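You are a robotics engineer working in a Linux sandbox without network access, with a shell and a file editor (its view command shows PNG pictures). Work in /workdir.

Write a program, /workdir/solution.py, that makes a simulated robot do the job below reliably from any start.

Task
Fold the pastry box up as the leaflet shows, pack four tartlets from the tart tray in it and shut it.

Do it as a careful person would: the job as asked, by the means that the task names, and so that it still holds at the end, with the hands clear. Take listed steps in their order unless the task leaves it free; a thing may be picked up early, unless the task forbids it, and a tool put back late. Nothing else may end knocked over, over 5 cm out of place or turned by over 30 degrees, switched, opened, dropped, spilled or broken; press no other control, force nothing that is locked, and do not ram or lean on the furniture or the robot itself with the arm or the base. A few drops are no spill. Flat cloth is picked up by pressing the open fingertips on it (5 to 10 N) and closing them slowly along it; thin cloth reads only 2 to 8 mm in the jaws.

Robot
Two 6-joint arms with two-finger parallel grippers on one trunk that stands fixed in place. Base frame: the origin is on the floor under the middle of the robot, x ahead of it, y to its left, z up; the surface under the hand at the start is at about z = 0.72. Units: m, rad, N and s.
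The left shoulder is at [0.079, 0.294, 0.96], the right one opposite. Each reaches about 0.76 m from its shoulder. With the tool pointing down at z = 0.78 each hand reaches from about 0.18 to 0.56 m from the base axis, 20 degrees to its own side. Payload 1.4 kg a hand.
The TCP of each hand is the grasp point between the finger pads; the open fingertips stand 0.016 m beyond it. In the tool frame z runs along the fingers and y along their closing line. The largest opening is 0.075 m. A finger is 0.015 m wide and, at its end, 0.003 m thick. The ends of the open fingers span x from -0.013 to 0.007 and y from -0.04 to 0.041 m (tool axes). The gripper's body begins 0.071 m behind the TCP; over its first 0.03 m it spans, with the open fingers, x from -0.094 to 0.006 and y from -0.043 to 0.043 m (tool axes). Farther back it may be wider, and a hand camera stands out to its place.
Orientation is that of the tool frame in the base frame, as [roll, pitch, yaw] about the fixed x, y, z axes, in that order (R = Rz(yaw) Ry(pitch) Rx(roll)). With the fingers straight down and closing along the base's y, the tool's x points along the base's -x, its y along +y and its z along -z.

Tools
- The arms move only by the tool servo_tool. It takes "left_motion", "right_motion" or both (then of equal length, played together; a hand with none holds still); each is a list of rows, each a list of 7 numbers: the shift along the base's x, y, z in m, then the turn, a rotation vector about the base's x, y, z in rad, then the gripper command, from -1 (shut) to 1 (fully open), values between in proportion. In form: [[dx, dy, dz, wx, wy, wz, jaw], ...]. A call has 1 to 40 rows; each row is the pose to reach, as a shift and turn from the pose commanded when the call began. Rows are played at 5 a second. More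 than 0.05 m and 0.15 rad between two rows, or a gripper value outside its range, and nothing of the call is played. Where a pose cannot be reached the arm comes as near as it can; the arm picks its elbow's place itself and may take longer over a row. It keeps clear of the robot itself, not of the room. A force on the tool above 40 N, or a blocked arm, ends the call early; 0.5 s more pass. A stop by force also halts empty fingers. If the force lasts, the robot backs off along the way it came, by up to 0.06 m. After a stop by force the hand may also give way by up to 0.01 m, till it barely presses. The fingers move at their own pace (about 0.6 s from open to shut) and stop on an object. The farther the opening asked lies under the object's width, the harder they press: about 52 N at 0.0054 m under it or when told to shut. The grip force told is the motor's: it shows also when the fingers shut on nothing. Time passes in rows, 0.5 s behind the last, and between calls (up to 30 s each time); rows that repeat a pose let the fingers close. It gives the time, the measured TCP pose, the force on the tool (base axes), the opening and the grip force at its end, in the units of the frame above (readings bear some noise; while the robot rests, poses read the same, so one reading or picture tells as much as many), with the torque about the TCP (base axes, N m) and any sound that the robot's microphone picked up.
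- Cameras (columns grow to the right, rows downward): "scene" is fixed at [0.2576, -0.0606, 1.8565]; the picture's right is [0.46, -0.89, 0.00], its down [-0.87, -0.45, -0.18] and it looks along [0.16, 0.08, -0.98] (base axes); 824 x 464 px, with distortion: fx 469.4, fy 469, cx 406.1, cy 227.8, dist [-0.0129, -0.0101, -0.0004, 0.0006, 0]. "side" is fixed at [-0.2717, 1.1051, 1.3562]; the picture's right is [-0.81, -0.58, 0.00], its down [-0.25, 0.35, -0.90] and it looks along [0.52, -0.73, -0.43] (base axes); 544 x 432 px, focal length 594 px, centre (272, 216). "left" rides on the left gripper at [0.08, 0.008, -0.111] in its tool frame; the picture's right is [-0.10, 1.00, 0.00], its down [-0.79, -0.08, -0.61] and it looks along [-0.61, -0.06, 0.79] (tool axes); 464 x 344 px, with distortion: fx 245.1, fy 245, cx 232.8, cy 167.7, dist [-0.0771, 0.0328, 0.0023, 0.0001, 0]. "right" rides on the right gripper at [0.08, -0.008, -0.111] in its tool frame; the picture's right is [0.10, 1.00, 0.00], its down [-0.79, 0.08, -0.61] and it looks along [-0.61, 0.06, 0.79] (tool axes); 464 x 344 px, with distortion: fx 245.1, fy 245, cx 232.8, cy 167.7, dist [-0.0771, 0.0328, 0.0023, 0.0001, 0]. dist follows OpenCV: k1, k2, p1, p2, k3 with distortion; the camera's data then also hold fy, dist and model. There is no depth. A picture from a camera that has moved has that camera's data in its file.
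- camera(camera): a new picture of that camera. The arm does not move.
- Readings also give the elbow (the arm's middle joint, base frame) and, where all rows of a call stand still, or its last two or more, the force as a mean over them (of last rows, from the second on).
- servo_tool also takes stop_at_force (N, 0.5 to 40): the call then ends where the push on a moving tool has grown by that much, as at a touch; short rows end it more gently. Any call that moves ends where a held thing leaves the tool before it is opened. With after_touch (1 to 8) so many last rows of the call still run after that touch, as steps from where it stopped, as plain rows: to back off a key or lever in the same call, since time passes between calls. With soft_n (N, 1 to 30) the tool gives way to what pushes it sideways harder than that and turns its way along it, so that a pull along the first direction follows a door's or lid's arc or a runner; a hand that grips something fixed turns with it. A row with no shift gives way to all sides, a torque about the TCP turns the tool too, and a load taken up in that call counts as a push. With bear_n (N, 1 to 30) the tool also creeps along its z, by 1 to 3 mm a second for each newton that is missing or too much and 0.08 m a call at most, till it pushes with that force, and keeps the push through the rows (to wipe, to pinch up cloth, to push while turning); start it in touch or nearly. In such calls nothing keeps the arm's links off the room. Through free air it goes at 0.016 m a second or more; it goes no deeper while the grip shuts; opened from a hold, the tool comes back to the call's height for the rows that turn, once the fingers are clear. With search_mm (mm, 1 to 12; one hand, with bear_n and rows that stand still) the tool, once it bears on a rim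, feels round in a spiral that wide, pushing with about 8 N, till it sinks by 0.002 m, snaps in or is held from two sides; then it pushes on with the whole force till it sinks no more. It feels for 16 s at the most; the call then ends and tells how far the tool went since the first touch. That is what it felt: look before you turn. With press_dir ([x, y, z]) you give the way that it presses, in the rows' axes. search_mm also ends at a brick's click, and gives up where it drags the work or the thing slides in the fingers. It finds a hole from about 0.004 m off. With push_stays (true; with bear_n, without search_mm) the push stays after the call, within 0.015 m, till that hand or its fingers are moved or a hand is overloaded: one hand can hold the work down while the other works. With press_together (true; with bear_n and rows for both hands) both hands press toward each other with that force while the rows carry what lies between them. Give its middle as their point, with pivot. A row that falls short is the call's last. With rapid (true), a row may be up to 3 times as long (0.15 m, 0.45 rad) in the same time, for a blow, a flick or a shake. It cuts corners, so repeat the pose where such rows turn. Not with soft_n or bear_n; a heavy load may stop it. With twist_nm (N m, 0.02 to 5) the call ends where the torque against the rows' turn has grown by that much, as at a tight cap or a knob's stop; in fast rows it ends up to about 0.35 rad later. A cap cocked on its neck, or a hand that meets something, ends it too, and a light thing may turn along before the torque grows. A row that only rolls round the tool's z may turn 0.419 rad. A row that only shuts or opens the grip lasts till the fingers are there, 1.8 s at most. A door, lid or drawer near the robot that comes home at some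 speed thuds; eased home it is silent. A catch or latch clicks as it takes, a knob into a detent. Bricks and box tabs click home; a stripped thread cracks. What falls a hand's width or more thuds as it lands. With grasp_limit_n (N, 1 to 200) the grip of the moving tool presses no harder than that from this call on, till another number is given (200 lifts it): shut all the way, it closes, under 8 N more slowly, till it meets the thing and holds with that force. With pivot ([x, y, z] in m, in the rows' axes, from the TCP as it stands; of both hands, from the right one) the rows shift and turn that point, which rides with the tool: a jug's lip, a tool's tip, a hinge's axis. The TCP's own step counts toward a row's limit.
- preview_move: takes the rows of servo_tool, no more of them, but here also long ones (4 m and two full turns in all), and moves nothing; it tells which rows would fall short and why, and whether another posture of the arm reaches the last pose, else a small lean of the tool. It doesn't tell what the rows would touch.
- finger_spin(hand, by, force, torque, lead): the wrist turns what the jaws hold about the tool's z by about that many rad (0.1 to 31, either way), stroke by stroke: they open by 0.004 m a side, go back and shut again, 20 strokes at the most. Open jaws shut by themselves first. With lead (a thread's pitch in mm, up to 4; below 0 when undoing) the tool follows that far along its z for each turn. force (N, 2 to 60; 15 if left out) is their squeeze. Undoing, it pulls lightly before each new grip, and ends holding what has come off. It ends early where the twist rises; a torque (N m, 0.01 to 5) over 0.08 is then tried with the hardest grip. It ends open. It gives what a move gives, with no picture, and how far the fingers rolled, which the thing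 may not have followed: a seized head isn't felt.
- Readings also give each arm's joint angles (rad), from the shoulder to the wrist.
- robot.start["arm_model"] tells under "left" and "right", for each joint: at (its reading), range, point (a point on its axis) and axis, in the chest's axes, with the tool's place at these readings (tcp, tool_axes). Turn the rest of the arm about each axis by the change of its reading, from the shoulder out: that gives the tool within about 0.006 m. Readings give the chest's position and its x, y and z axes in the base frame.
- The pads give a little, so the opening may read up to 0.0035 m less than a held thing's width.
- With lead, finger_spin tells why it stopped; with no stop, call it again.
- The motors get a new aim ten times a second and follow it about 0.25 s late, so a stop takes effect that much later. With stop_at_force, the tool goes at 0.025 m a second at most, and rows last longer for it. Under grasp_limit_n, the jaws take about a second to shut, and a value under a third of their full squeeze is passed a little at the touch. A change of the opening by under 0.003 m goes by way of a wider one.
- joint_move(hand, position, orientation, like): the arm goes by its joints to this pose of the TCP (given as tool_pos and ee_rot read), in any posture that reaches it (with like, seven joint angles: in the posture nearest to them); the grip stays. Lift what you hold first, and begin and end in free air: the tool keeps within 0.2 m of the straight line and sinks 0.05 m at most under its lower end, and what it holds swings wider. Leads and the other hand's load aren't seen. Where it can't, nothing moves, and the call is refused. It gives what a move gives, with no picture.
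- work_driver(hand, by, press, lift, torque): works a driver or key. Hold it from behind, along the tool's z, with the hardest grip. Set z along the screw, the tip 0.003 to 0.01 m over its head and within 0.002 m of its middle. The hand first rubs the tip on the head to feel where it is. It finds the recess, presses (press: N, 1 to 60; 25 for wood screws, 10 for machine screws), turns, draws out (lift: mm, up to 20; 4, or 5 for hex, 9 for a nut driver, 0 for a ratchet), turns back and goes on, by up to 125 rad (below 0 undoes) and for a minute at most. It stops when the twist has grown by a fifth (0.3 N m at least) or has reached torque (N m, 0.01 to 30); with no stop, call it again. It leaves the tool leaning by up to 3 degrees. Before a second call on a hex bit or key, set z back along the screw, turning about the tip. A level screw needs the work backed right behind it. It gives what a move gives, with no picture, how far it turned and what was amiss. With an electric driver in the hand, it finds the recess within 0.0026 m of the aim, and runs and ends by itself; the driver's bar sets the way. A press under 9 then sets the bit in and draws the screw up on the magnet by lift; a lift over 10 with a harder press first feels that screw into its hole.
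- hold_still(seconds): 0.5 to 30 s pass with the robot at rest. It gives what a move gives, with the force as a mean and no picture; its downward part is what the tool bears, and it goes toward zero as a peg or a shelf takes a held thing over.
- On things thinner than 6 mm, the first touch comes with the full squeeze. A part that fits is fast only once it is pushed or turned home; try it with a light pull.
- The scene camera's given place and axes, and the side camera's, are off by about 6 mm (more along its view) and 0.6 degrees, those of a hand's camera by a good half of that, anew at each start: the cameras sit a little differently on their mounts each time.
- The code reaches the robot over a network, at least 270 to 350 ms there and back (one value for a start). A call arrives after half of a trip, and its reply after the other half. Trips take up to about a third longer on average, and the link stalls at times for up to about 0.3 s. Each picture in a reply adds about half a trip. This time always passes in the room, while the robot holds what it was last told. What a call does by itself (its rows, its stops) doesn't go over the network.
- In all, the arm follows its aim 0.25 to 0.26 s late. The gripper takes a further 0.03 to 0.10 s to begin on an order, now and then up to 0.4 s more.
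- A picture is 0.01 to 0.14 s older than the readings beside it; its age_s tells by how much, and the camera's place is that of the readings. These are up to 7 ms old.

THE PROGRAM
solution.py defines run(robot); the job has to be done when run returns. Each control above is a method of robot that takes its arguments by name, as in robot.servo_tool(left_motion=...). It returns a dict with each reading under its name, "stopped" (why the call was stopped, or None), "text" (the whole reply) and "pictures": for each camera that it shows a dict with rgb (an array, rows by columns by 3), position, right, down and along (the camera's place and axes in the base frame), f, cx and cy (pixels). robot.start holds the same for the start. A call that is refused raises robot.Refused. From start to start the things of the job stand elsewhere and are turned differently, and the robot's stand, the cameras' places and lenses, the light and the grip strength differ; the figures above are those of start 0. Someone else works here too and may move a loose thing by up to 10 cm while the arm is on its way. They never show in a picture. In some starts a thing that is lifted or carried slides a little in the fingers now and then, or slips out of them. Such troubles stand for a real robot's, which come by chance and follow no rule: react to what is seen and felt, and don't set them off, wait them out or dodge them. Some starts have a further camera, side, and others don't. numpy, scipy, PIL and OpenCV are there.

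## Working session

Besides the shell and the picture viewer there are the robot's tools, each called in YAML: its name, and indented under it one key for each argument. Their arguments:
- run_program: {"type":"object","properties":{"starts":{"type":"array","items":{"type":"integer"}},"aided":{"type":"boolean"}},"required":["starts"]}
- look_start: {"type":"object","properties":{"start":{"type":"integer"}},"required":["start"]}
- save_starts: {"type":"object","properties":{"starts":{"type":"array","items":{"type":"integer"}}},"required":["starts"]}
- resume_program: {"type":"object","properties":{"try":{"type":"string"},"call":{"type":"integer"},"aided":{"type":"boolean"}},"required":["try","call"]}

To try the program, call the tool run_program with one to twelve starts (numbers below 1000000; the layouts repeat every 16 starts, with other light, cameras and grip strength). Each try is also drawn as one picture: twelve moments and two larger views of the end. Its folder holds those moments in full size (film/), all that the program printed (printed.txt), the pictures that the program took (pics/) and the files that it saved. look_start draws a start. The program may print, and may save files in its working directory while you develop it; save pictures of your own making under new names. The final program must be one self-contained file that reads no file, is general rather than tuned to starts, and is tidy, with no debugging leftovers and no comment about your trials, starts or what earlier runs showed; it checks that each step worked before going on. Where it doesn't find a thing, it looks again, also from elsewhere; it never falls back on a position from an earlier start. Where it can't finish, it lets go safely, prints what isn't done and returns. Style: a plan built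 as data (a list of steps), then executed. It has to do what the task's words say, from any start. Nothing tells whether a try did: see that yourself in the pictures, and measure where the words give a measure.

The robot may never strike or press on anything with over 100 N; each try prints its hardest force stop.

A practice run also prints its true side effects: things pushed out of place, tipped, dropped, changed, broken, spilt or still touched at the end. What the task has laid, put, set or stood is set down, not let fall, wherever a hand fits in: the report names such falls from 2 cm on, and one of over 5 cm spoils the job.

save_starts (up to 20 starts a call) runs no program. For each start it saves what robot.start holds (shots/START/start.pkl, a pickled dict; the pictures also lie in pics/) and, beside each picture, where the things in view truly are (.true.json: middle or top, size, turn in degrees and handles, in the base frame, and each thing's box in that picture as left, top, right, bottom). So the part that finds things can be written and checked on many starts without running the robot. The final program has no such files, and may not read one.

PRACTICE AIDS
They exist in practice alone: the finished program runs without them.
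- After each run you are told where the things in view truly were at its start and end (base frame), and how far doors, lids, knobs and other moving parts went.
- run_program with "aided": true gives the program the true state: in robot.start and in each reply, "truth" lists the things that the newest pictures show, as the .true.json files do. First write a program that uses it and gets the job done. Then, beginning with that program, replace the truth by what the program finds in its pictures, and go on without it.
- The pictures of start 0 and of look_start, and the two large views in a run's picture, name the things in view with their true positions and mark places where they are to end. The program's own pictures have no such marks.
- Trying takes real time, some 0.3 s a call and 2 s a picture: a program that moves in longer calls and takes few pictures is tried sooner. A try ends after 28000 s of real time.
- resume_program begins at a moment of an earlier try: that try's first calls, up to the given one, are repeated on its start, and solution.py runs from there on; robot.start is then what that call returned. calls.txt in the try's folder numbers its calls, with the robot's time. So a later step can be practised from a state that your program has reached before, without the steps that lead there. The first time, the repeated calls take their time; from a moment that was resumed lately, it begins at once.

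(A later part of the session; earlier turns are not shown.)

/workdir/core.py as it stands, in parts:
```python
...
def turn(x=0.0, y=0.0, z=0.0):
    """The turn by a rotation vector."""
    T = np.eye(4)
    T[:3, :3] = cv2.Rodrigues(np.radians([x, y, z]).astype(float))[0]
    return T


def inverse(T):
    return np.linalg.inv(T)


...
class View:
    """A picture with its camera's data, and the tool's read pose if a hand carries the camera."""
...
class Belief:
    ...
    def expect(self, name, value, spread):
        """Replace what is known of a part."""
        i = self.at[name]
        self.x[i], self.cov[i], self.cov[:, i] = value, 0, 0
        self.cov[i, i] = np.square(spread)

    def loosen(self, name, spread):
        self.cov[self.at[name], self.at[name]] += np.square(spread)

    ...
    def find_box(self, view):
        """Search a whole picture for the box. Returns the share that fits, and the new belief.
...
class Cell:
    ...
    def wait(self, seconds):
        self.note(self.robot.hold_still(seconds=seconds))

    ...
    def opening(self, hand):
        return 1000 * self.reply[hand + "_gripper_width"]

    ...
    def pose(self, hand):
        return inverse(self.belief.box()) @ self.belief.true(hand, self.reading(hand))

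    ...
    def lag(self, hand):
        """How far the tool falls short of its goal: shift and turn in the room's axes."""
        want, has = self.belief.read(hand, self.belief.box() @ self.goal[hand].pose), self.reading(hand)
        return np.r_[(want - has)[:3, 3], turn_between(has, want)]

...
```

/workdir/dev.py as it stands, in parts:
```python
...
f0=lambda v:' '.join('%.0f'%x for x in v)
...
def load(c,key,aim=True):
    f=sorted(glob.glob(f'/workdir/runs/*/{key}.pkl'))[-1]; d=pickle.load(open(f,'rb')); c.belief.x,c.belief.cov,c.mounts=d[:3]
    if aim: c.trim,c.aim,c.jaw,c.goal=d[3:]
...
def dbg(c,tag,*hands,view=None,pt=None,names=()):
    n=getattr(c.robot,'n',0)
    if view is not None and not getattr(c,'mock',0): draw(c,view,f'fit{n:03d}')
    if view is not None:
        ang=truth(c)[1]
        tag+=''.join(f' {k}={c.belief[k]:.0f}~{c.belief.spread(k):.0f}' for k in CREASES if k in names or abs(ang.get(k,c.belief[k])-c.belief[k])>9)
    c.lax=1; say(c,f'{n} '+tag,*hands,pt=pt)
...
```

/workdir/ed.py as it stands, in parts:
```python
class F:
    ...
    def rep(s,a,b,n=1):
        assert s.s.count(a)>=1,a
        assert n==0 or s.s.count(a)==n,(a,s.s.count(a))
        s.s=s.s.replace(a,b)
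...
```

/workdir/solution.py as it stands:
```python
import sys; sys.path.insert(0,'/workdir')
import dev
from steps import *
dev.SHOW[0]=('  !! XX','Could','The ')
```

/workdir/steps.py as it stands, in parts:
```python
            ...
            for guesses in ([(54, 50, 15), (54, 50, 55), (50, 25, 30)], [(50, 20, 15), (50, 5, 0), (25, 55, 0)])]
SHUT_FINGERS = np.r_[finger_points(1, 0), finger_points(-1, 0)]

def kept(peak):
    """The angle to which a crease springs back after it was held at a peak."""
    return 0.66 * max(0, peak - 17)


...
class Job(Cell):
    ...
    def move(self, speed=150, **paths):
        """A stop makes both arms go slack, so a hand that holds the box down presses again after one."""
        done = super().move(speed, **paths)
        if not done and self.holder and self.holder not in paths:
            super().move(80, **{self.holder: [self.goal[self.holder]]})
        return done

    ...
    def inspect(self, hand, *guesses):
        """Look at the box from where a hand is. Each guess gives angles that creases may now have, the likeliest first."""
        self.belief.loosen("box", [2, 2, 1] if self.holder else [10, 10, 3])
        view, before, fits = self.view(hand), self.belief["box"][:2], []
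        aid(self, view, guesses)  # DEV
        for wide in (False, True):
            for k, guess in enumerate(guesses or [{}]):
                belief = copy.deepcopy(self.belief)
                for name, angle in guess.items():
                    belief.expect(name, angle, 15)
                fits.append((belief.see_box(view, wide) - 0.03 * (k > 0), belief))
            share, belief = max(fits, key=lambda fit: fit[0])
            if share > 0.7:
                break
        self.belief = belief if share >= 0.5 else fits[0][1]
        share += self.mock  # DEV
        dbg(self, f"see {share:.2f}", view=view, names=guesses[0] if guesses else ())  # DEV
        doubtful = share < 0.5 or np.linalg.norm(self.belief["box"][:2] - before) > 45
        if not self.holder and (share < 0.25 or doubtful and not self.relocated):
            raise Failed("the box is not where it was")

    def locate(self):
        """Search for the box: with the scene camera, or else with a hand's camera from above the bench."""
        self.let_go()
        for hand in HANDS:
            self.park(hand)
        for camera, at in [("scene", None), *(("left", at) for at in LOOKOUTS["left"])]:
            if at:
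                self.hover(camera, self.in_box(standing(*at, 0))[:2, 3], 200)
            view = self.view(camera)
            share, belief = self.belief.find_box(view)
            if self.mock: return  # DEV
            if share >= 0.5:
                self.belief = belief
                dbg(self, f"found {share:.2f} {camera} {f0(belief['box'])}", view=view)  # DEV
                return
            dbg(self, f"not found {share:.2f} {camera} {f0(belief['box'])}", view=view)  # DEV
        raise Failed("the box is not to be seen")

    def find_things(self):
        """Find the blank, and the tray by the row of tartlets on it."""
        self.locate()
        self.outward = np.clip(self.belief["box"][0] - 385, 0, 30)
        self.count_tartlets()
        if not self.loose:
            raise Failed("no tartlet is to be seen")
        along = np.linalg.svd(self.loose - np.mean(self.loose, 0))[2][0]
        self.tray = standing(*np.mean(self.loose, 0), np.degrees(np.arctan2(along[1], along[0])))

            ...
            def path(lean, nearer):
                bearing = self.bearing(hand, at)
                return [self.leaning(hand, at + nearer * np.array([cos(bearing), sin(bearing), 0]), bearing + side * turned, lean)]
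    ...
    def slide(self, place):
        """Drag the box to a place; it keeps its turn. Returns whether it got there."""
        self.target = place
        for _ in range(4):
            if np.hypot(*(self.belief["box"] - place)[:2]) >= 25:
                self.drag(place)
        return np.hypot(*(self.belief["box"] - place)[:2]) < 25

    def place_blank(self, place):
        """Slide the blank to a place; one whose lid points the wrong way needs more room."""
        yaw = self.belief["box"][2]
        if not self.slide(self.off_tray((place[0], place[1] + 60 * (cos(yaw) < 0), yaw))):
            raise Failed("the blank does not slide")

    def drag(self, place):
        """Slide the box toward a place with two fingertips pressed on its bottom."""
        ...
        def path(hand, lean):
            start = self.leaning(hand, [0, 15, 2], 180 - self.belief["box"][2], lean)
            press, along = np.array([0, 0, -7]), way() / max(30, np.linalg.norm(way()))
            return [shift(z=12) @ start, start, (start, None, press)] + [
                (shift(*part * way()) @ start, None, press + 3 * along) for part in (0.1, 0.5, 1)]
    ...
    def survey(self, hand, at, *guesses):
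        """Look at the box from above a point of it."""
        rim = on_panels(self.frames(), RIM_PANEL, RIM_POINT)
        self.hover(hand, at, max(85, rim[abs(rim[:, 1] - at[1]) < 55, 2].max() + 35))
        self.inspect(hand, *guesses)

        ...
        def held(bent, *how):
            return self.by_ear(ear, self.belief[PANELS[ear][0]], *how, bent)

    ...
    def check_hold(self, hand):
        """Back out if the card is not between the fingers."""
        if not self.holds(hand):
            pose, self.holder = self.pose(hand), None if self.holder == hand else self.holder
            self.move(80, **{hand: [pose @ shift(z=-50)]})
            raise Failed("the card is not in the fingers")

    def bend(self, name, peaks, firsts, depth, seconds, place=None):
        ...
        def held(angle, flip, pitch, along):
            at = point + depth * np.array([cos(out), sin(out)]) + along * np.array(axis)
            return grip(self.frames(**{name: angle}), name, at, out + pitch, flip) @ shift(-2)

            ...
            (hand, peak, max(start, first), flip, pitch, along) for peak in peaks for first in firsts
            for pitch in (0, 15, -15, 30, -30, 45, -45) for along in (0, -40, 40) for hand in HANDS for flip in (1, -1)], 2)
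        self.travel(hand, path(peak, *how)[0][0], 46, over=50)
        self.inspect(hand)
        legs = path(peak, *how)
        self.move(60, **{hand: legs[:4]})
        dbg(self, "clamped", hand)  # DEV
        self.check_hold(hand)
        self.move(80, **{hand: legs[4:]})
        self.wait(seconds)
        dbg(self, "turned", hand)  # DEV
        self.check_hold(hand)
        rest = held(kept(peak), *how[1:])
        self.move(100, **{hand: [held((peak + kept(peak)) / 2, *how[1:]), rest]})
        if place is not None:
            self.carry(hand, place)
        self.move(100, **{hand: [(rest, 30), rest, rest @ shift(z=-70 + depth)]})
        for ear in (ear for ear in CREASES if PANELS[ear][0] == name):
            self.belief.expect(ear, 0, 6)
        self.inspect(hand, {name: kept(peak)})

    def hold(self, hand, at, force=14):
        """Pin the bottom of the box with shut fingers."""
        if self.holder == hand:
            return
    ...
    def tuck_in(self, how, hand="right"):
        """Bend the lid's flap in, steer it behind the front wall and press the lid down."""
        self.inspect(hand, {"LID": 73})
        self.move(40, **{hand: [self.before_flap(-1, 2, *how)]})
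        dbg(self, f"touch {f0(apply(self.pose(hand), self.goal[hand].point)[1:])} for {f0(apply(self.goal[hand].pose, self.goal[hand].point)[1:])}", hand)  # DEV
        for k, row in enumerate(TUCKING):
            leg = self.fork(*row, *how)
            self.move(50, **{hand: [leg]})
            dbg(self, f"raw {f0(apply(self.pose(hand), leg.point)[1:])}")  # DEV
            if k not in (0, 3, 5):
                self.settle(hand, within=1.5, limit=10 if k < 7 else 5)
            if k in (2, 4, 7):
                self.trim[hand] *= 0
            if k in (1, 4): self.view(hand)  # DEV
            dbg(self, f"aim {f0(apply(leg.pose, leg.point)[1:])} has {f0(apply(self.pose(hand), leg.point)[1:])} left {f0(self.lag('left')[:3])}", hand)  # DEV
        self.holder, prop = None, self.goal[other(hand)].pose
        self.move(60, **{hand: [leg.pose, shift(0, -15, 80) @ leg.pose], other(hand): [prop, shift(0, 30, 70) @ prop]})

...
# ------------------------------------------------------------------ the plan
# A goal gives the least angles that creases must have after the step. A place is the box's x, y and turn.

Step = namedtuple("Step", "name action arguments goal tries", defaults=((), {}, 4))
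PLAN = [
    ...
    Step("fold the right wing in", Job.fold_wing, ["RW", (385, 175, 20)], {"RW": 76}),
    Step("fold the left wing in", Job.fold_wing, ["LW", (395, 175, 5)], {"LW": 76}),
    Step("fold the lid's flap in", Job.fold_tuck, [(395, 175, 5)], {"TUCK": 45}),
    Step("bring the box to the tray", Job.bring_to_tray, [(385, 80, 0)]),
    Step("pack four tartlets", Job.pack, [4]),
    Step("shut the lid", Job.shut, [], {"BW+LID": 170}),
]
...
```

```bash
cd /workdir && cat dev.py mock.py ed.py lk.sh; sed -n '/== step 5/,/== step 7/p' runs/105_start93/all.txt | cut -c1-260
```

```text
import pickle,os,glob,re
from core import *
np.set_printoptions(precision=1,suppress=True,linewidth=220)
SH={'left side':'LS','right side':'RS','left front ear':'LFE','right front ear':'RFE','left back ear':'LBE','right back ear':'RBE','front wall':'FW','wall top':'WT','inner wall':'IW','back wall':'BW','lid':'LID','left lid wing':'LW','right lid wing':'RW','lid flap':'TUCK'}
f1=lambda v:' '.join('%.1f'%x for x in v)
f0=lambda v:' '.join('%.0f'%x for x in v)
LOG=[]; TRAY0=[]
import builtins
_print=builtins.print
ONLY=[]
SHOW=[None]   # None: all; else only the lines that start with one of these
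def _log(*a,**k):
    t=' '.join(map(str,a))
    if k.get('file'): return _print(*a,**k)
    if os.getcwd()!='/workdir':
        with open('all.txt','a') as f: f.write(t+'\n')
    if SHOW[0] is None or t.startswith(SHOW[0]): _print(t)
builtins.print=_log
def truth(c):
    ang={}; box=None
    for t in c.reply.get('truth') or []:
        if t['name']=='pastry box': box=t
        elif 'now' in t and 'pastry' in t['name']: k=t['name'][11:]; ang[SH.get(k,k)]=t['now']
    return box,ang
def say(c,tag,*hands,pt=None):
    box,ang=truth(c); s=tag
    for h in hands:
        p=finger(0,0) if pt is None else pt
        LOG.append((h,c.aim[h],c.reading(h),c.reply[h+'_contact_force'],c.reply[h+'_ft_torque'],tag)); pickle.dump(LOG,open('log.pkl','wb'))
        s+=f" | {h[0]} {f1(apply(c.pose(h),p))} F {f0(c.force(h))} w{c.opening(h):.1f}"
        if c.reply[h+'_grip_force']>1.5: s+=f" g{c.reply[h+'_grip_force']:.0f}"
    if box: s+=f" | box {f0(apply(inverse(c.belief.box()),1000*np.array(box['centre'])))} y{(box['yaw']-c.belief['box'][2]+180)%360-180:.0f} t{box['tilt']:.0f}"
    s+=' '+' '.join(f'{k}{ang[k]:.0f}' for k in CREASES if abs(ang.get(k,0))>0.9 and (not ONLY or k in ONLY))
    for t in c.reply.get('truth') or []:
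        if t['name']=='tart tray':
            p=1000*np.array(t['centre'][:2])
            if TRAY0 and np.linalg.norm(p-TRAY0[0])>2: print('  !! tray moved',f0(p-TRAY0[0]))
            if not TRAY0 or np.linalg.norm(p-TRAY0[0])>2: TRAY0[:]=[p]
    snd=[l for l in c.reply['text'].split('\n') if not l.startswith(('left_','right_','time_s','chest','left joints','right joints','Pictures','pictures'))]
    snd=' '.join(l for l in snd if not l.startswith(('stops so far','taken','stopped'))).replace('approached as far as the arm can','').replace('; the commanded pose is now the measured one','')
    print(s,snd[:110])
    if 'out of reach' in c.reply['text'] and not getattr(c,'lax',0): raise SystemExit
def from_truth(c,box=True,spread=(8,8,3)):
    b,ang=truth(c)
    if box and b: c.belief.expect('box',[b['centre'][0]*1e3,b['centre'][1]*1e3,b['yaw']],spread)
    for k,v in ang.items(): c.belief.expect(k,v,0.3 if abs(v)<1 else 1)
def draw(c,view,name,sc=2):
    im=view.rgb[:,:,::-1]; im=(255*np.clip(im/np.percentile(im,99.5),0,1)**0.75).astype(np.uint8); im=cv2.resize(im,None,fx=sc,fy=sc,interpolation=cv2.INTER_CUBIC)
    F=inverse(c.belief.eye(view))@c.belief.panels()
    for p in view.pixels(on_panels(F,RIM_PANEL,RIM_POINT+[0,0,1.5])):
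        if abs(p).max()<2000: cv2.circle(im,tuple(((p+.5)*sc-.5).round().astype(int)),1,(255,0,0),-1)
    cv2.imwrite(name+'.jpg',im,[1,85])
def look(c,h,wide=False,quiet=False):
    v=c.view(h); a=apply(c.pose(h),finger(0,0)) if h in HANDS else np.zeros(3)
    s=c.belief.see_box(v,wide)
    if not quiet: print('  look',h,'%.2f'%s,c.belief.debug['found'],'innov',f1(apply(c.pose(h),finger(0,0))-a) if h in HANDS else '','box',c.belief['box'])
    return v
def save(c,key): pickle.dump((c.belief.x,c.belief.cov,c.mounts,c.trim,c.aim,c.jaw,c.goal),open(f'{key}.pkl','wb'))
def load(c,key,aim=True):
    f=sorted(glob.glob(f'/workdir/runs/*/{key}.pkl'))[-1]; d=pickle.load(open(f,'rb')); c.belief.x,c.belief.cov,c.mounts=d[:3]
    if aim: c.trim,c.aim,c.jaw,c.goal=d[3:]
def natural(c,h,p):
    d=apply(inverse(c.belief.box()),shoulder(h))-p
    return np.degrees(np.arctan2(d[1],d[0]))
def reachable(c,h,p,heading,need=4):
    "least outward lean"
    a=natural(c,h,np.array(p,float))
    for lean in range(0,50,5):
        T=shift(*p)@turn(-lean*sin(a),lean*cos(a),0)@tool([0,0,0],heading)
        if margin(h,c.belief.box()@T)>need: break
    return T
def park(c,h):
    return inverse(c.belief.box())@tool([300,400 if h=='left' else -330,900],180)
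def calibrate(c):
    from_truth(c)
    c.move(right=[(park(c,'right'),75)])
    for h,views in (('left',[([0,0,150],180),([0,60,110],110),([0,-60,90],215),([-30,-40,50],150)]),('right',[([0,0,150],215),([0,-60,90],265),([0,-70,90],160),([20,-70,50],215)])):
        got=False
        for i,(p,head) in enumerate(views):
            T=reachable(c,h,p,head)
            c.move(**{h:[(T,75),T,T]},speed=200); v=c.view(h)
            if not got: got=c.belief.see_fingers(v,c.opening(h))
            a=apply(c.pose(h),finger(0,0)); s=c.belief.see_box(v,wide=i<2)
            print('cal',h[0],'%.2f'%s,c.belief.debug['found'],'innov',f1(apply(c.pose(h),finger(0,0))-a),got,'lag',c.lag(h))
        c.move(**{h:[park(c,h)]},speed=200)

def leaning(c,h,p,heading,lean,point=finger(0,0)):
    a=natural(c,h,np.array(p,float))
    return shift(*p)@turn(-lean*sin(a),lean*cos(a),0)@tool([0,0,0],heading,point=point)

_y=np.load('/workdir/col.npy')
def balls(h,T,j):
    F=list(links(h,joints(h,T)[0])); F[-1]=T; x=_y; P=[];R=[]
    def add(k,a,b,r,n,r2=None):
        u=np.linspace(0,1,n)[:,None]; P.append(apply(F[k],(1-u)*np.array(a)+u*np.array(b))); R.append(r+u[:,0]*((r if r2 is None else r2)-r))
    for s in(-1,1): add(4,[0,s*(j/2+3),8],[-40,s*(j/2+25),-55],8,4,8)
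    add(4,[x[8],-50,-85],[x[8],50,-85],8,4)
    add(4,[x[12],-x[13],x[14]],[x[12],x[13],x[14]],x[15],4)
    add(4,[-44,0,x[16]],[-44,0,x[17]],x[18],3)
    add(4,[x[19],0,x[20]],[x[21],0,x[22]],x[23],3,x[24])
    add(2,[x[25],0,x[26]],[x[27],0,x[28]],x[29],3,x[30])
    add(1,[30,0,50],[225,0,62],45,6,30)
    return np.concatenate(P),np.concatenate(R)
def arm_gap2(A,B,ja=0,jb=0):
    P,R=balls('left',A,ja);Q,S=balls('right',B,jb); return (np.linalg.norm(P[:,None]-Q,axis=2)-R[:,None]-S).min()
def body_gap(h,T,j=0):
    P,R=balls(h,T,j); q=np.abs(P-[-200,0,788])-[364,450,88]
    return (np.linalg.norm(np.maximum(q,0),axis=1)+np.minimum(q.max(1),0)-R).min()

# ---- harness
class Counted:
    def __init__(s,robot,n): s.r=robot; s.n=n; s.start=robot.start; s.Refused=robot.Refused
    def __getattr__(s,k):
        f=getattr(s.r,k)
        def g(**kw):
            s.n+=1; r=f(**kw)
            if r.get('stopped'): print('  !!',s.n,r['stopped'][:90])
            for l in r.get('text','').split('\n'):
                if re.search('sound|click|heard|thud|crack',l,re.I): print('  !!',s.n,l[:120])
            return r
        return g
QUIET=[]
def dbg(c,tag,*hands,view=None,pt=None,names=()):
    n=getattr(c.robot,'n',0)
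    if view is not None and not getattr(c,'mock',0): draw(c,view,f'fit{n:03d}')
    if view is not None:
        ang=truth(c)[1]
        tag+=''.join(f' {k}={c.belief[k]:.0f}~{c.belief.spread(k):.0f}' for k in CREASES if k in names or abs(ang.get(k,c.belief[k])-c.belief[k])>9)
    c.lax=1; say(c,f'{n} '+tag,*hands,pt=pt)
FIRST=[0]; LAST=[99]; PREP=[None]
def begin(robot,cls):
    "a fresh job, or the saved one of the moment that is resumed"
    t=robot.start['time_s']; job=cls.__new__(cls)
    if t<0.5:
        job.__init__(Counted(robot,0)); job.step=FIRST[0]; job.last=LAST[0]; job.mock=type(robot).__name__=='Mock'
        if job.mock: from_truth(job); job.belief.x[job.belief.at['box'][2]]=(job.belief['box'][2]+90)%360-90
        if PREP[0]: PREP[0](job)
        return job
    best=None
    for f in glob.glob('/workdir/runs/*/state_*.pkl'):
        if int(f[14:17])<96: continue
        d=pickle.load(open(f,'rb')); r=d['reply']
        e=abs(r['time_s']-t)/1000+sum(np.abs(np.array(r[h+'_tool_pos'])-robot.start[h+'_tool_pos']).sum() for h in HANDS)
        if best is None or e<best[0]-1e-9 or (abs(e-best[0])<1e-9 and f>best[1]): best=(e,f,d)
    e,f,d=best; print('resumed',f[14:],'%.4f'%e); n=d.pop('calls'); job.__dict__.update(d); job.robot=Counted(robot,n); job.mock=False; job.reply={**d['reply'],**robot.start}; job.last=LAST[0]
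    if PREP[0]: PREP[0](job)
    return job
def keep(job):
    d={k:v for k,v in job.__dict__.items() if k!='robot'}; d['reply']={k:v for k,v in job.reply.items() if k!='pictures'}; d['calls']=job.robot.n
    pickle.dump(d,open(f'state_{job.robot.n:04d}.pkl','wb'))
def finished(job,k,step):
    job.step=k+1; job.wait(0.5); keep(job)
    say(job,f'== step {k} {step.action.__name__} {[x for x in step.arguments if isinstance(x,(str,int))]} call {job.robot.n} t{job.reply["time_s"]:.0f}')
def aid(c,view,guesses):
    box,ang=truth(c)
    if not c.mock: pickle.dump(dict(camera=view.camera,pic=c.reply['pictures'][view.camera],tool=view.tool,belief=c.belief,guesses=guesses,ang=ang,box=box,jaw=dict(c.jaw)),open(f'view{c.robot.n:03d}.pkl','wb'))

def keepview(c,view):
    if not c.mock: pickle.dump(dict(camera=view.camera,pic=c.reply['pictures'][view.camera],tool=view.tool,belief=c.belief,truth=c.reply.get('truth'),jaw=dict(c.jaw)),open(f'tview{c.robot.n:03d}.pkl','wb'))
def true_tart(c,at):
    T=[(apply(inverse(c.belief.box()),1000*np.array(t['centre'])),t['tilt']) for t in c.reply.get('truth') or [] if t['name']=='tartlet']
    if not T: return '-'
    p,t=min(T,key=lambda p:np.linalg.norm(p[0][:2]-at)); return f0(p)+f' t{t}'
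# dry run of solution.py on a kinematic stand-in: python3 mock.py START
import sys,pickle,importlib,os,tempfile
sys.path.insert(0,'/workdir')
import dev
from core import *
import core
class Mock:
    class Refused(Exception): pass
    def __init__(s,n):
        s.start=pickle.load(open(f'/workdir/shots/{n}/start.pkl','rb'))
        import json,glob
        s.start['truth']=json.load(open(glob.glob(f'/workdir/shots/{n}/pics/*scene*.true.json')[0]))['things']
        s.scene=s.start['pictures']['scene']['rgb']; s.tarts=[1000*np.array(t['centre'][:2]) for t in s.start['truth'] if t['name']=='tartlet']
        c=Cell(s); s.T=dict(c.aim); s.m=c.mounts; s.j={h:75 for h in HANDS}; s.n=0; s.rows=0
    def reply(s):
        r=dict(s.start,stopped=None,text='')
        for h in HANDS:
            r[h+'_tool_pos']=s.T[h][:3,3]/1000; r[h+'_ee_rot']=Rotation.from_matrix(s.T[h][:3,:3]).as_euler('xyz'); r[h+'_gripper_width']=max(1.7,s.j[h])/1000
        return r
    def servo_tool(s,**kw):
        s.n+=1; A=dict(s.T); worst={}
        n=max(len(kw.get(h+'_motion',[])) for h in HANDS); s.rows+=n
        for i in range(n):
            for h in HANDS:
                if h+'_motion' in kw:
                    r=kw[h+'_motion'][i]; T=turn(*np.degrees(r[3:6]))@A[h]; T[:3,3]=A[h][:3,3]+1000*np.array(r[:3]); s.T[h]=T; s.j[h]=(r[6]+1)*37.5
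                    worst['reach '+h]=min(worst.get('reach '+h,99),margin(h,T))
                    worst['body '+h]=min(worst.get('body '+h,99),dev.body_gap(h,T,s.j[h]))
            worst['arms']=min(worst.get('arms',99),dev.arm_gap2(s.T['left'],s.T['right'],s.j['left'],s.j['right'])-8)
        bad={k:round(v) for k,v in worst.items() if v<0}
        if bad:
            import traceback
            ln=[f.lineno for f in traceback.extract_stack() if f.filename.endswith(('solution.py','steps.py'))]
            print('!! line',ln,bad,{h:joints(h,s.T[h])[0].round() for h in HANDS if 'reach '+h in bad},file=sys.stderr)
        return s.reply()
    def hold_still(s,**k): return s.reply()
    def preview_move(s,**k): return dict(text='')
    def camera(s,camera):
        p=dict(s.start['pictures'].get(camera,s.start['pictures']['scene']))
        if camera=='scene': p['rgb']=s.scene
        if camera in HANDS:
            T=s.T[camera]@s.m[camera]; p.update(position=T[:3,3]/1000,right=T[:3,0],down=T[:3,1],along=T[:3,2],rgb=p['rgb']*0+1)
        return dict(pictures={camera:p},stopped=None,text='')
def patch(n):
    import steps
    LAY={0:(358,-16,554,-133),1:(326,-127,542,-51),2:(342,-47,564,-100),3:(451,-241,658,-338),4:(346,-205,570,-160),5:(315,-308,476,-146),6:(422,-109,649,-132),7:(299,-287,521,-337),8:(406,-102,632,-132),9:(468,-257,689,-198),10:(454,-104,607,-273),11:(310,-375,473,-216),12:(394,-118,622,-139),13:(490,-259,717,-235),14:(450,-59,657,-154),15:(387,-247,613,-278)}
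    steps.Job.tartlets=lambda c,cam:[c.in_box(standing(*p,0))[:2,3] for p in np.linspace(LAY[int(n)][:2],LAY[int(n)][2:],4)]
    core.Belief.see_box=lambda *a,**k:0.0
    core.Belief.find_box=lambda s,v:(0,s)
    core.Belief.see_fingers=lambda *a:True
if __name__=='__main__':
    import solution,io,contextlib; dev.SHOW[0]=None
    for n in sys.argv[1:]:
        patch(n)
        os.chdir(tempfile.mkdtemp()); m=Mock(int(n))
        buf=io.StringIO()
        with contextlib.redirect_stdout(buf): solution.run(m)
        print('\n'.join(l.split(' | ')[0] for l in buf.getvalue().split('\n') if 'choose' in l or '==' in l or '!!' in l or 'Could' in l))
        print('start',n,'calls',m.n,'rows',m.rows)
class F:
    def __init__(s,p): s.p=p; s.s=open(p).read()
    def rep(s,a,b,n=1):
        assert s.s.count(a)>=1,a
        assert n==0 or s.s.count(a)==n,(a,s.s.count(a))
        s.s=s.s.replace(a,b)
    def cut(s,a,b,new):
        assert s.s.count(a)==1,(a,s.s.count(a))
        i=s.s.index(a); j=s.s.index(b,i) if b else len(s.s); s.s=s.s[:i]+new+s.s[j:]
    def __enter__(s): return s
    def __exit__(s,t,*a):
        if t is None: open(s.p,'w').write(s.s)
#!/bin/bash
# lk.sh RUN STARTS [N] [SKIP]: lock log
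for s in ${2//,/ }; do echo "--- $s"; awk '/== step 12/{f=1} f{print}' runs/$1_start$s/all.txt | sed -E 's/\| box [-0-9]+ [-0-9]+ [-0-9]+ y[-0-9]+ t[0-9]+//; s/ (RBE|LBE|BW|LID|RW|LW|TUCK)-?[0-9]+//g; s/\| r [-0-9.]+ [-0-9.]+ [-0-9.]+//; s/ +/ /g' | tail -n +${4:-1} | head -${3:-20} | cut -c1-150; done
== step 5 raise_side ['LS', 'LBE'] call 124 t242 | box -4 -3 2 y-1 t0 RS46 LS45 RBE45 LBE27 
choose left 147 84 -1 15 0 slack 4
126 see 0.78 | box -5 -0 2 y-0 t0 RS46 LS45 RBE45 LBE27 
127 clamped | l 83.8 -2.4 29.2 F 0 0 5 w1.9 g52 | box -6 -1 1 y-0 t0 RS83 LS45 RBE45 LBE27 
129 turned | l 84.4 -5.8 36.3 F -1 1 6 w6.5 g52 | box 8 -4 5 y-0 t2 RS113 LS45 RFE-2 RBE34 LBE27 FW2 BW-14 
132 see 0.60 RS=92~1 RBE=-0~6 | box -20 2 2 y-1 t0 RS66 LS45 RFE-1 RBE36 LBE27 BW-2 
== step 6 bend ['RS', 14, 12] call 133 t272 | box -20 2 2 y-1 t0 RS66 LS45 RFE-1 RBE36 LBE27 BW-2 
choose right 141 76 -1 45 0 slack 3
136 see 0.86 RS=91~1 RBE=-0~6 | box -3 -3 2 y-1 t0 RS66 LS45 RFE-1 RBE36 LBE27 BW-2 
137 clamped | r -79.7 7.9 25.2 F -1 0 1 w2.1 g52 | box 6 4 3 y-1 t1 RS66 LS74 RFE-1 RBE36 LBE27 BW-2 
139 turned | r -63.3 8.3 20.4 F -1 -1 1 w2.1 g52 | box 1 8 4 y1 t2 RS66 LS137 RFE-1 LFE-3 RBE36 LBE-3 BW-3 
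143 see 0.91 RS=91~1 LS=86~1 RBE=-0~5 | box 1 -5 2 y1 t0 RS66 LS81 RFE-1 LFE-1 RBE36 LBE6 BW-1 
== step 7 bend ['LS', 14, 12] call 144 t316 | box 1 -5 2 y1 t0 RS66 LS81 RFE-1 LFE-1 RBE36 LBE6 BW-1 
```

```bash
cd /workdir && cp steps.py old/steps_v17.py && python3 - <<'E'
from ed import F
with F('steps.py') as f:
    f.rep('''Job.fold_wing, ["LW", (395, 175, 5)]''','''Job.fold_wing, ["LW", (418, 175, 3)]''')
    f.rep('''Job.fold_tuck, [(395, 175, 5)]''','''Job.fold_tuck, [(418, 175, 3)]''')
    f.rep('''        self.move(80, **{hand: legs[4:]})
        self.wait(seconds)
        dbg(self, "turned", hand)  # DEV
        self.check_hold(hand)
        rest = held(kept(peak), *how[1:])
''','''        for _ in range(4):
            self.move(80, **{hand: legs[4:]})
            jammed = self.opening(hand) > 4  # an ear that is bent far stubs on the flat card, till it takes a flatter set
            self.wait(4 if jammed else seconds)
            dbg(self, f"turned lag {f0(self.lag(hand))}", hand)  # DEV
            if not jammed:
                break
            self.move(80, **{hand: legs[-2:2:-1]})
            dbg(self, "unjammed", hand)  # DEV
        self.check_hold(hand)
        rest = held(kept(peak), *how[1:])
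''')
    f.rep('''        self.inspect(hand, {name: kept(peak)})

    def hold(self''','''        self.inspect(hand, {name: kept(peak)})
        if jammed:
            self.belief.expect(name, 65, 8)

    def hold(self''')
    f.rep('''limit=10 if k < 7 else 5)''','''limit=5 if k in (2, 7) else 10)''')
    f.rep('''SHUT_FINGERS = ''','''LIDS = [{"BW": 52, "LID": 51}, {"BW": 80, "LID": 66}, {"BW": 87, "LID": 93, "TUCK": 85}]  # after a try at shutting
SHUT_FINGERS = ''')
    f.rep('''    def locate(self):
        """Search for the box: with the scene camera, or else with a hand's camera from above the bench."""
''','''    def locate(self, *guesses):
        """Search for the box: with the scene camera, or else with a hand's camera from above the bench."""
''')
    f.rep('''            share, belief = self.belief.find_box(view)
            if self.mock: return  # DEV
''','''            share, belief = max((self.belief.supposing(guess).find_box(view) for guess in guesses or [{}]), key=lambda fit: fit[0])
            if self.mock: return  # DEV
''')
    f.rep('''                belief = copy.deepcopy(self.belief)
                for name, angle in guess.items():
                    belief.expect(name, angle, 15)
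                fits.append''','''                belief = self.belief.supposing(guess)
                fits.append''')
    f.rep('''                    self.locate()
                    self.survey("left", (0, 0))
''','''                    guesses = LIDS if self.belief["LID"] > 25 else ()
                    self.locate(*guesses)
                    self.survey("left", (0, 0), *[{}, *guesses] if guesses else ())
''')
with F('core.py') as f:
    f.rep('''    def loosen(self, name, spread):''','''    def supposing(self, angles):
        """A copy in which some creases have about these angles."""
        belief = copy.deepcopy(self)
        for name, angle in angles.items():
            belief.expect(name, angle, 15)
        return belief

    def loosen(self, name, spread):''')
E
sed -n 356,383p core.py; sed -n '/== step 20/,$p' runs/105_start95/all.txt | cut -c1-220 | head -70
```

```text
def find_fingertip(view, uv, half=16, zoom=4):
    """The pixel of a dark fingertip near uv, or None if it doesn't stand out."""
    u, v = np.round(uv).astype(int)
    grey = cv2.GaussianBlur(view.rgb[v - half:v + half, u - half:u + half].astype(np.float32).mean(2), (0, 0), 0.5)
    grey = cv2.resize(grey, None, fx=zoom, fy=zoom, interpolation=cv2.INTER_CUBIC)
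    dark, light = np.percentile(grey[-6 * zoom:], 10), np.percentile(grey[:half * zoom], 40)
    if light <= 1.6 * dark or np.percentile(grey[:4 * zoom], 3) < (dark + light) / 2:
        return None
    labels = cv2.connectedComponents((grey < (dark + light) / 2).astype(np.uint8))[1]
    y, x = np.nonzero(labels == np.bincount(labels[-1], minlength=2)[1:].argmax() + 1)
    top = y < y.min() + 2.5 * zoom
    return (np.array([x[top].mean(), y[top].mean()]) + 0.5) / zoom - 0.5 + [u - half, v - half]


def from_above(view, eye, height, step):
    """A grid over the bench at a height, the pixels where it shows, and whether it shows."""
    grid = np.stack(np.meshgrid(np.arange(100, 850, step), np.arange(-650, 700, step), indexing="ij"), -1)
    points = apply(inverse(eye), np.dstack([grid, np.full(grid.shape[:2], TABLE + height)]))
    return grid, view.pixels(points), view.shows(points, 1)


def search_box(view, eye, frames, near, step=4, half=85):
    """For turns all round, how well the box's shape covers the brown on the bench at best: rows of score, x, y, yaw."""
    grid, uv, shown = from_above(view, eye, 0, step)
    red, yellow, green = (sample(image, uv) for image in (view.red, view.yellow, view.smooth[..., 1].copy()))
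    grey = shown & (red + yellow < np.percentile((red + yellow)[shown], 10) + 0.12)
== step 20 pack [4] call 514 t1194 | box 2 -1 1 y-1 t0 RS90 LS88 RFE90 LFE89 RBE86 LBE84 FW89 WT83 IW96 BW41 
choose right 180 45 0 slack 7
516 see 0.86 | box 3 -1 1 y-1 t0 RS90 LS88 RFE90 LFE89 RBE86 LBE84 FW89 WT83 IW96 BW41 
519 propped | r -0.4 -97.6 -1.9 F -2 -3 16 w0.1 g41 | box 3 -1 1 y-1 t0 RS90 LS88 RFE90 LFE89 RBE86 LBE84 FW89 WT83 IW96 BW41 
choose left 180 0 slack 17
521 see 0.77 | box 3 -0 1 y-0 t0 RS90 LS88 RFE90 LFE89 FW89 WT83 IW96 RW89 TUCK59 
525 pushed | l 4.3 20.4 63.1 F 1 -1 1 w0.1 g40 | r 0.6 -97.1 -2.0 F -1 -2 16 w0.1 g41 | box -1 -7 1 y-0 t0 RFE90 LFE89 RBE90 FW89 WT83 IW96 BW91 LID68 RW89 TUCK59 
choose right 180 0 slack 7
528 see 0.94 RBE=80~1 LID=67~1 | box 2 -5 1 y-0 t0 RS90 RBE90 LBE90 WT83 IW96 BW91 LID68 RW89 LW88 TUCK59 
530 forked | l 5.9 22.9 63.2 F -0 0 -1 w0.1 g40 | r -1.1 -59.8 67.5 F -0 -1 1 w75.1 | box 2 -5 1 y-0 t0 RFE90 LFE89 RBE90 FW89 WT83 IW96 BW90 LID72 RW89 TUCK59 
choose left 90 -26 0 slack 8
533 see 0.70 RBE=80~1 | box 2 -2 1 y-0 t0 RFE90 LFE89 RBE90 FW89 WT83 IW96 BW90 LID72 LW88 TUCK59 
538 propped | l 2.5 97.6 -0.1 F -0 3 15 w69.6 | box 2 -5 1 y-0 t0 RFE90 LFE89 RBE90 LBE90 FW89 WT83 IW96 BW91 LID71 TUCK59 
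539 see 0.88 RBE=80~1 LID=69~1 | box 2 -4 1 y-1 t0 RFE90 LFE89 RBE90 LBE90 FW89 WT83 IW96 BW91 LID71 TUCK59 
540 touch -90 61 for -89 60 | r -1.5 -52.7 66.9 F -4 -5 4 w74.8 | box 2 -4 1 y-1 t0 RFE90 LFE89 RBE90 LBE90 FW89 WT83 IW96 BW90 LID71 TUCK61 
541 raw -86 52 | box 1 -4 1 y-1 t0 RFE90 LFE89 RBE90 LBE90 FW89 WT83 IW96 BW90 LID74 TUCK69 
541 aim -82 57 has -86 52 left -4 -3 3 | r -3.2 -49.8 60.2 F -1 -3 2 w74.8 | box 1 -4 1 y-1 t0 RFE90 LFE89 RBE90 LBE90 FW89 WT83 IW96 BW90 LID74 TUCK69 
542 raw -75 50 | box 1 -4 1 y-2 t0 LFE89 RBE90 LBE90 FW89 WT83 IW96 BW90 LID72 LW88 TUCK94 
546 aim -75 54 has -74 53 left -4 -3 3 | r -2.7 -37.3 62.3 F 1 -0 0 w74.8 | box 1 -4 1 y-2 t0 LFE89 RBE90 LBE90 FW89 WT83 IW96 BW90 LID70 LW88 TUCK93 
547 raw -71 81 | box 1 -4 1 y-1 t0 RBE90 LBE90 FW89 WT83 IW96 BW90 LID62 RW89 LW88 TUCK96 
550 aim -76 69 has -78 62 left -4 -3 3 | r -0.9 -40.9 59.3 F 3 1 2 w74.8 g2 | box 1 -4 1 y-2 t0 RFE90 LFE89 RBE90 LBE90 FW89 WT83 IW96 BW90 LID80 TUCK75 
551 raw -76 61 | box 1 -4 1 y-2 t0 RFE90 LFE89 RBE90 LBE90 FW89 WT83 IW96 BW90 LID80 TUCK75 
551 aim -71 61 has -76 61 left -4 -3 3 | r -1.8 -38.4 63.4 F 2 -6 4 w74.8 | box 1 -4 1 y-2 t0 RFE90 LFE89 RBE90 LBE90 FW89 WT83 IW96 BW90 LID80 TUCK75 
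552 raw -76 60 | box 1 -4 1 y-2 t0 RFE90 LFE89 RBE90 LBE90 FW89 WT83 IW96 BW90 LID80 TUCK74 
556 aim -73 37 has -75 59 left -4 -3 3 | r -2.4 -39.0 67.6 F -2 -12 16 w74.8 | box 1 -4 1 y-2 t0 RFE90 LFE89 RBE90 LBE90 FW89 WT83 IW96 BW90 LID80 TUCK74 
557 raw -89 42 | box 1 -4 1 y-2 t0 RFE90 LFE89 RBE90 LBE90 FW89 WT83 IW96 BW90 LID80 TUCK75 
557 aim -83 38 has -89 42 left -4 -3 3 | r -2.6 -52.4 49.9 F 3 1 4 w74.7 | box 1 -4 1 y-2 t0 RFE90 LFE89 RBE90 LBE90 FW89 WT83 IW96 BW90 LID80 TUCK75 
558 raw -89 49 | box 1 -4 1 y-2 t0 RFE90 LFE89 RBE90 LBE90 FW89 WT83 IW96 BW90 LID86 TUCK43 
561 aim -85 49 has -87 49 left -4 -3 3 | r -1.9 -49.2 47.7 F 0 -2 4 w74.8 | box 1 -4 1 y-2 t0 RFE90 LFE89 RBE90 LBE90 FW89 WT83 IW96 BW90 LID86 TUCK41 
562 raw -87 48 | box 1 -4 1 y-2 t0 RFE90 LFE89 RBE90 LBE90 FW89 WT83 IW96 BW90 LID86 TUCK37 
565 aim -88 45 has -87 48 left -4 -3 3 | r -1.2 -49.7 46.0 F -2 -4 8 w74.4 | box 1 -4 1 y-2 t0 RFE90 LFE89 RBE90 LBE90 FW89 WT83 IW96 BW90 LID87 TUCK32 
choose right 10 slack 25
570 see 0.94 BW=76~1 LID=63~1 TUCK=48~3 | box 1 -3 1 y-1 t0 RS90 RFE90 LFE89 FW89 WT83 IW96 LID65 RW89 LW88 TUCK49 
  !! 570 shut the lid failed: the fold did not stay
572 not found 0.14 scene 360 210 2 LID=63~15 | box 2 -3 1 y-1 t0 LID52 LW88 TUCK50 
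choose left 0 slack 17
574 not found 0.18 left 380 86 -26 BW=76~24 LID=63~15 | box 2 -3 1 y-1 t0 RS90 LS88 RBE87 LBE85 BW51 LID52 RW89 LW88 TUCK50 
choose left 20 slack 22
576 not found 0.00 left 448 198 18 LID=63~15 | box 2 -3 1 y-1 t0 RS90 RFE90 LFE89 FW89 WT83 IW96 LID53 RW89 LW88 TUCK50 
choose left 0 slack 17
578 not found 0.00 left 184 522 -10 BW=76~24 LID=63~15 | box 2 -3 1 y-1 t0 RBE87 BW53 LID53 RW89 LW88 TUCK50 
  !! 578 shut the lid failed: the box is not to be seen
580 not found 0.08 scene 380 210 30 LID=63~21 | box 2 -3 1 y-1 t0 LID53 LW88 
choose left 0 slack 17
582 not found 0.25 left 372 94 -10 BW=76~34 LID=63~21 | box 2 -3 1 y-1 t0 RS90 LS88 RBE87 LBE85 BW53 LID53 RW89 LW88 TUCK50 
choose left 20 slack 22
584 not found 0.00 left 448 198 18 LID=63~21 | box 2 -3 1 y-1 t0 RS90 RFE90 LFE89 FW89 WT83 IW96 LID53 RW89 LW88 TUCK50 
choose left 0 slack 17
586 not found 0.00 left 176 570 -6 BW=76~34 LID=63~21 | box 2 -3 1 y-1 t0 RBE87 BW53 LID53 RW89 LW88 TUCK50 
  !! 586 shut the lid failed: the box is not to be seen
588 not found 0.08 scene 380 210 30 LID=63~26 | box 2 -3 1 y-1 t0 LID53 LW88 
choose left 0 slack 17
590 not found 0.29 left 372 86 -14 BW=76~42 LID=63~26 | box 2 -3 1 y-1 t0 RS90 LS88 RBE87 LBE85 BW53 LID53 RW89 LW88 TUCK50 
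choose left 20 slack 22
592 not found 0.00 left 448 194 18 LID=63~26 | box 2 -3 1 y-1 t0 RS90 RFE90 LFE89 FW89 WT83 IW96 LID53 RW89 LW88 TUCK50 
choose left 0 slack 17
594 not found 0.00 left 188 498 -10 BW=76~42 LID=63~26 | box 2 -3 1 y-1 t0 RBE87 BW53 LID53 RW89 LW88 TUCK50 
  !! 594 shut the lid failed: the box is not to be seen
Could not shut the lid: the box is not to be seen. Not done: shut the lid.
```

```bash
cd /workdir && python3 - <<'E'
from ed import F
with F('steps.py') as f:
    f.rep('''                    guesses = LIDS if self.belief["LID"] > 25 else ()
                    self.locate(*guesses)
                    self.survey("left", (0, 0), *[{}, *guesses] if guesses else ())
''','''                    self.locate(*step.guesses)
                    self.survey("left", (0, 0))
''')
    f.rep('''"name action arguments goal tries", defaults=((), {}, 4))''','''"name action arguments goal guesses tries", defaults=((), {}, (), 4))''')
    f.rep('''{"BW+LID": 170}),''','''{"BW+LID": 170}, LIDS),''')
    f.rep('''for guess in guesses or [{}]), key=lambda fit: fit[0])''','''for guess in [*guesses, {}]), key=lambda fit: fit[0])''')
    f.rep('''# A goal gives the least angles that creases must have after the step. A place is the box's x, y and turn.''',
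          '''# A goal gives the least angles that creases must have after the step; guesses are shapes that a failed try may leave.
# A place is the box's x, y and turn.''')
    f.rep('''"TUCK": 85}]  # after a try at shutting''','''"TUCK": 85}]''')
E
ls runs/105_start95/pics | tail -20; ls runs/105_start89/pics | tail -24; grep -n "failed\|found" runs/105_start89/all.txt | cut -c1-250; ls runs/105_start95/state* | tail -2; ls runs/105_start89/state* | tail -2; cat runs/105_start95/pics/$(ls runs/105_start95/pics | grep scene | grep json | tail -2 | head -1) | head -30
```

```text
630_left.json
630_left.png
632_left.json
632_left.png
634_scene.json
634_scene.png
636_left.json
636_left.png
638_left.json
638_left.png
640_left.json
640_left.png
642_scene.json
642_scene.png
644_left.json
644_left.png
646_left.json
646_left.png
648_left.json
648_left.png
564_right.json
564_right.png
578_right.json
578_right.png
580_scene.json
580_scene.png
582_left.json
582_left.png
585_right.json
585_right.png
590_left.json
590_left.png
597_right.json
597_right.png
604_left.json
604_left.png
610_right.json
610_right.png
618_right.json
618_right.png
628_right.json
628_right.png
642_right.json
642_right.png
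1:3 found 0.91 scene 426 0 7 | box -2 3 1 y1 t0  
4:6 found 0.92 scene 426 -1 7 | box -2 4 1 y1 t0  
24:30 found 0.78 scene 415 158 12 | box -3 -0 1 y1 t0  
301:  !! 526 shut the lid failed: the fold did not stay
302:528 found 0.92 scene 376 66 3 LID=125~2 | box 5 1 1 y-0 t0 LID50 LW88 TUCK64 
runs/105_start95/state_0413.pkl
runs/105_start95/state_0514.pkl
runs/105_start89/state_0468.pkl
runs/105_start89/state_0590.pkl
{"position": [0.1737, 1.0867, 1.658], "right": [-0.9519, -0.3063, 0.0], "down": [-0.1917, 0.5956, -0.7801], "along": [0.239, -0.7426, -0.6257], "f": 627.4, "cx": 406.1, "cy": 227.8, "fy": 626.9, "dist": [-0.0129, -0.0101, -0.0004, 0.0006, 0], "model": "radial", "age_s": 0.11}
```

```bash
cd /workdir && cat > t32.py <<'E'
import sys,pickle,json,glob,time
sys.path.insert(0,'/workdir')
from steps import *
from dev import f0
from PIL import Image
for run,viewf,pic in (('105_start95','view569','626_scene'),('105_start95','view569','634_scene'),('105_start89',None,'580_scene')):
    fs=sorted(glob.glob(f'runs/{run}/view*.pkl'))
    f=[x for x in fs if int(x[-7:-4])<=(570 if '95' in run else 526)][-1]
    b=pickle.load(open(f,'rb'))['belief']
    b.expect('BW',76,24); b.expect('LID',63,15); b.expect('TUCK',48,3)
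    p=json.load(open(f'runs/{run}/pics/{pic}.json')); p['rgb']=np.array(Image.open(f'runs/{run}/pics/{pic}.png').convert('RGB'))
    v=View('scene',p)
    for g in [*LIDS,{}]:
        t=time.time(); s,n=b.supposing(g).find_box(v)
        print(run,pic,g,'%.2f'%s,f0(n['box']),'BW %.0f LID %.0f TUCK %.0f'%(n['BW'],n['LID'],n['TUCK']),'was',f0(b['box']),'%.1fs'%(time.time()-t))
E
ls runs/105_start95/pics | grep scene | tail -8; python3 t32.py
```

```text
564_scene.json
564_scene.png
626_scene.json
626_scene.png
634_scene.json
634_scene.png
642_scene.json
642_scene.png
105_start95 626_scene {'BW': 52, 'LID': 51} 0.08 388 202 38 BW 52 LID 51 TUCK 48 was 376 56 1 0.3s
105_start95 626_scene {'BW': 80, 'LID': 66} 0.07 356 150 -38 BW 80 LID 66 TUCK 48 was 376 56 1 0.3s
105_start95 626_scene {'BW': 87, 'LID': 93, 'TUCK': 85} 0.03 376 62 -38 BW 87 LID 93 TUCK 85 was 376 56 1 0.3s
105_start95 626_scene {} 0.16 360 210 6 BW 76 LID 63 TUCK 48 was 376 56 1 0.3s
105_start95 634_scene {'BW': 52, 'LID': 51} 0.08 388 206 38 BW 52 LID 51 TUCK 48 was 376 56 1 0.3s
105_start95 634_scene {'BW': 80, 'LID': 66} 0.08 360 158 -38 BW 80 LID 66 TUCK 48 was 376 56 1 0.3s
105_start95 634_scene {'BW': 87, 'LID': 93, 'TUCK': 85} 0.04 380 74 -38 BW 87 LID 93 TUCK 85 was 376 56 1 0.3s
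105_start95 634_scene {} 0.06 384 210 34 BW 76 LID 63 TUCK 48 was 376 56 1 0.3s
105_start89 580_scene {'BW': 52, 'LID': 51} 0.96 377 65 4 BW 45 LID 57 TUCK 48 was 384 80 4 0.3s
105_start89 580_scene {'BW': 80, 'LID': 66} 0.91 377 66 3 BW 44 LID 124 TUCK 48 was 384 80 4 0.3s
105_start89 580_scene {'BW': 87, 'LID': 93, 'TUCK': 85} 0.89 377 66 3 BW 44 LID 122 TUCK 85 was 384 80 4 0.3s
105_start89 580_scene {} 0.92 376 66 3 BW 43 LID 125 TUCK 48 was 384 80 4 0.3s
```

View /workdir/runs/105_start95/pics/626_scene.png

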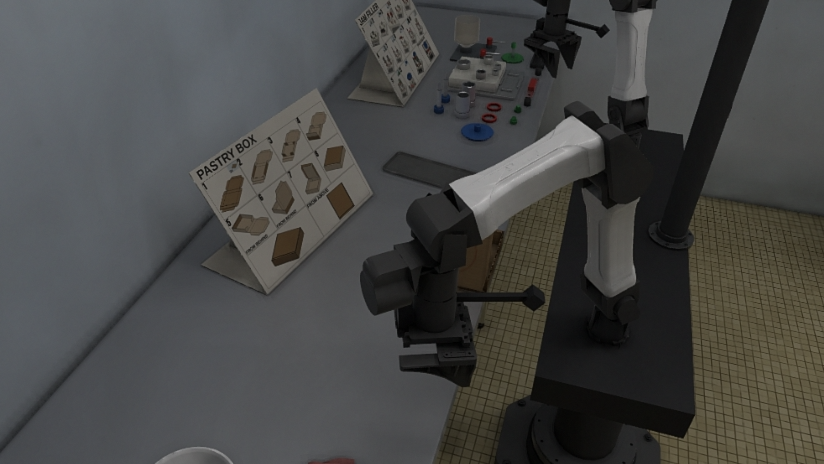

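View /workdir/runs/105_start95/pics/628_left.png

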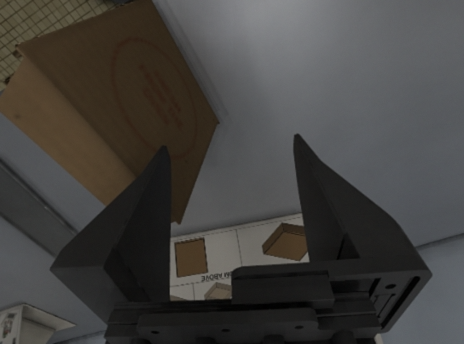

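```bash
cd /workdir && cat > t32.py <<'E'
import sys,pickle,json,glob,time
sys.path.insert(0,'/workdir')
from steps import *
from dev import f0
from PIL import Image
for run,pic in (('105_start95','628_left'),('105_start95','630_left'),('105_start95','636_left'),('105_start89','582_left')):
    fs=sorted(glob.glob(f'runs/{run}/view*.pkl'))
    f=[x for x in fs if int(x[-7:-4])<=(570 if '95' in run else 526)][-1]
    b=pickle.load(open(f,'rb'))['belief']
    st=pickle.load(open(sorted(glob.glob(f'runs/{run}/state*.pkl'))[0],'rb'))
    b.expect('BW',76,24); b.expect('LID',63,15); b.expect('TUCK',48,3)
    p=json.load(open(f'runs/{run}/pics/{pic}.json')); p['rgb']=np.array(Image.open(f'runs/{run}/pics/{pic}.png').convert('RGB'))
    v=View('left',p); v.tool=v.pose@inverse(st['mounts']['left'])
    for g in [*LIDS,{}]:
        t=time.time(); s,n=b.supposing(g).find_box(v)
        print(run,pic,g,'%.2f'%s,f0(n['box']),'BW %.0f LID %.0f TUCK %.0f'%(n['BW'],n['LID'],n['TUCK']),'was',f0(b['box']),'%.1fs'%(time.time()-t))
E
python3 t32.py
```

```text
105_start95 628_left {'BW': 52, 'LID': 51} 0.90 373 49 -1 BW 51 LID 51 TUCK 49 was 376 56 1 0.5s
105_start95 628_left {'BW': 80, 'LID': 66} 0.16 388 82 -26 BW 80 LID 66 TUCK 48 was 376 56 1 0.5s
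105_start95 628_left {'BW': 87, 'LID': 93, 'TUCK': 85} 0.36 372 6 2 BW 87 LID 93 TUCK 85 was 376 56 1 0.5s
105_start95 628_left {} 0.25 372 106 -14 BW 76 LID 63 TUCK 48 was 376 56 1 0.5s
105_start95 630_left {'BW': 52, 'LID': 51} 0.99 375 47 -1 BW 49 LID 57 TUCK 48 was 376 56 1 0.5s
105_start95 630_left {'BW': 80, 'LID': 66} 0.00 464 210 18 BW 80 LID 66 TUCK 48 was 376 56 1 0.1s
105_start95 630_left {'BW': 87, 'LID': 93, 'TUCK': 85} 0.00 636 -590 34 BW 87 LID 93 TUCK 85 was 376 56 1 0.2s
105_start95 630_left {} 0.00 448 198 18 BW 76 LID 63 TUCK 48 was 376 56 1 0.1s
105_start95 636_left {'BW': 52, 'LID': 51} 0.90 373 49 -1 BW 52 LID 52 TUCK 49 was 376 56 1 0.5s
105_start95 636_left {'BW': 80, 'LID': 66} 0.30 368 78 -10 BW 80 LID 66 TUCK 48 was 376 56 1 0.5s
105_start95 636_left {'BW': 87, 'LID': 93, 'TUCK': 85} 0.34 368 -10 2 BW 87 LID 93 TUCK 85 was 376 56 1 0.5s
105_start95 636_left {} 0.28 372 90 -14 BW 76 LID 63 TUCK 48 was 376 56 1 0.5s
105_start89 582_left {'BW': 52, 'LID': 51} 0.00 452 -110 18 BW 52 LID 51 TUCK 48 was 384 80 4 0.3s
105_start89 582_left {'BW': 80, 'LID': 66} 0.24 344 58 -10 BW 80 LID 66 TUCK 48 was 384 80 4 0.5s
105_start89 582_left {'BW': 87, 'LID': 93, 'TUCK': 85} 0.24 424 -38 22 BW 87 LID 93 TUCK 85 was 384 80 4 0.5s
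105_start89 582_left {} 0.00 320 82 -26 BW 76 LID 63 TUCK 48 was 384 80 4 0.3s
```

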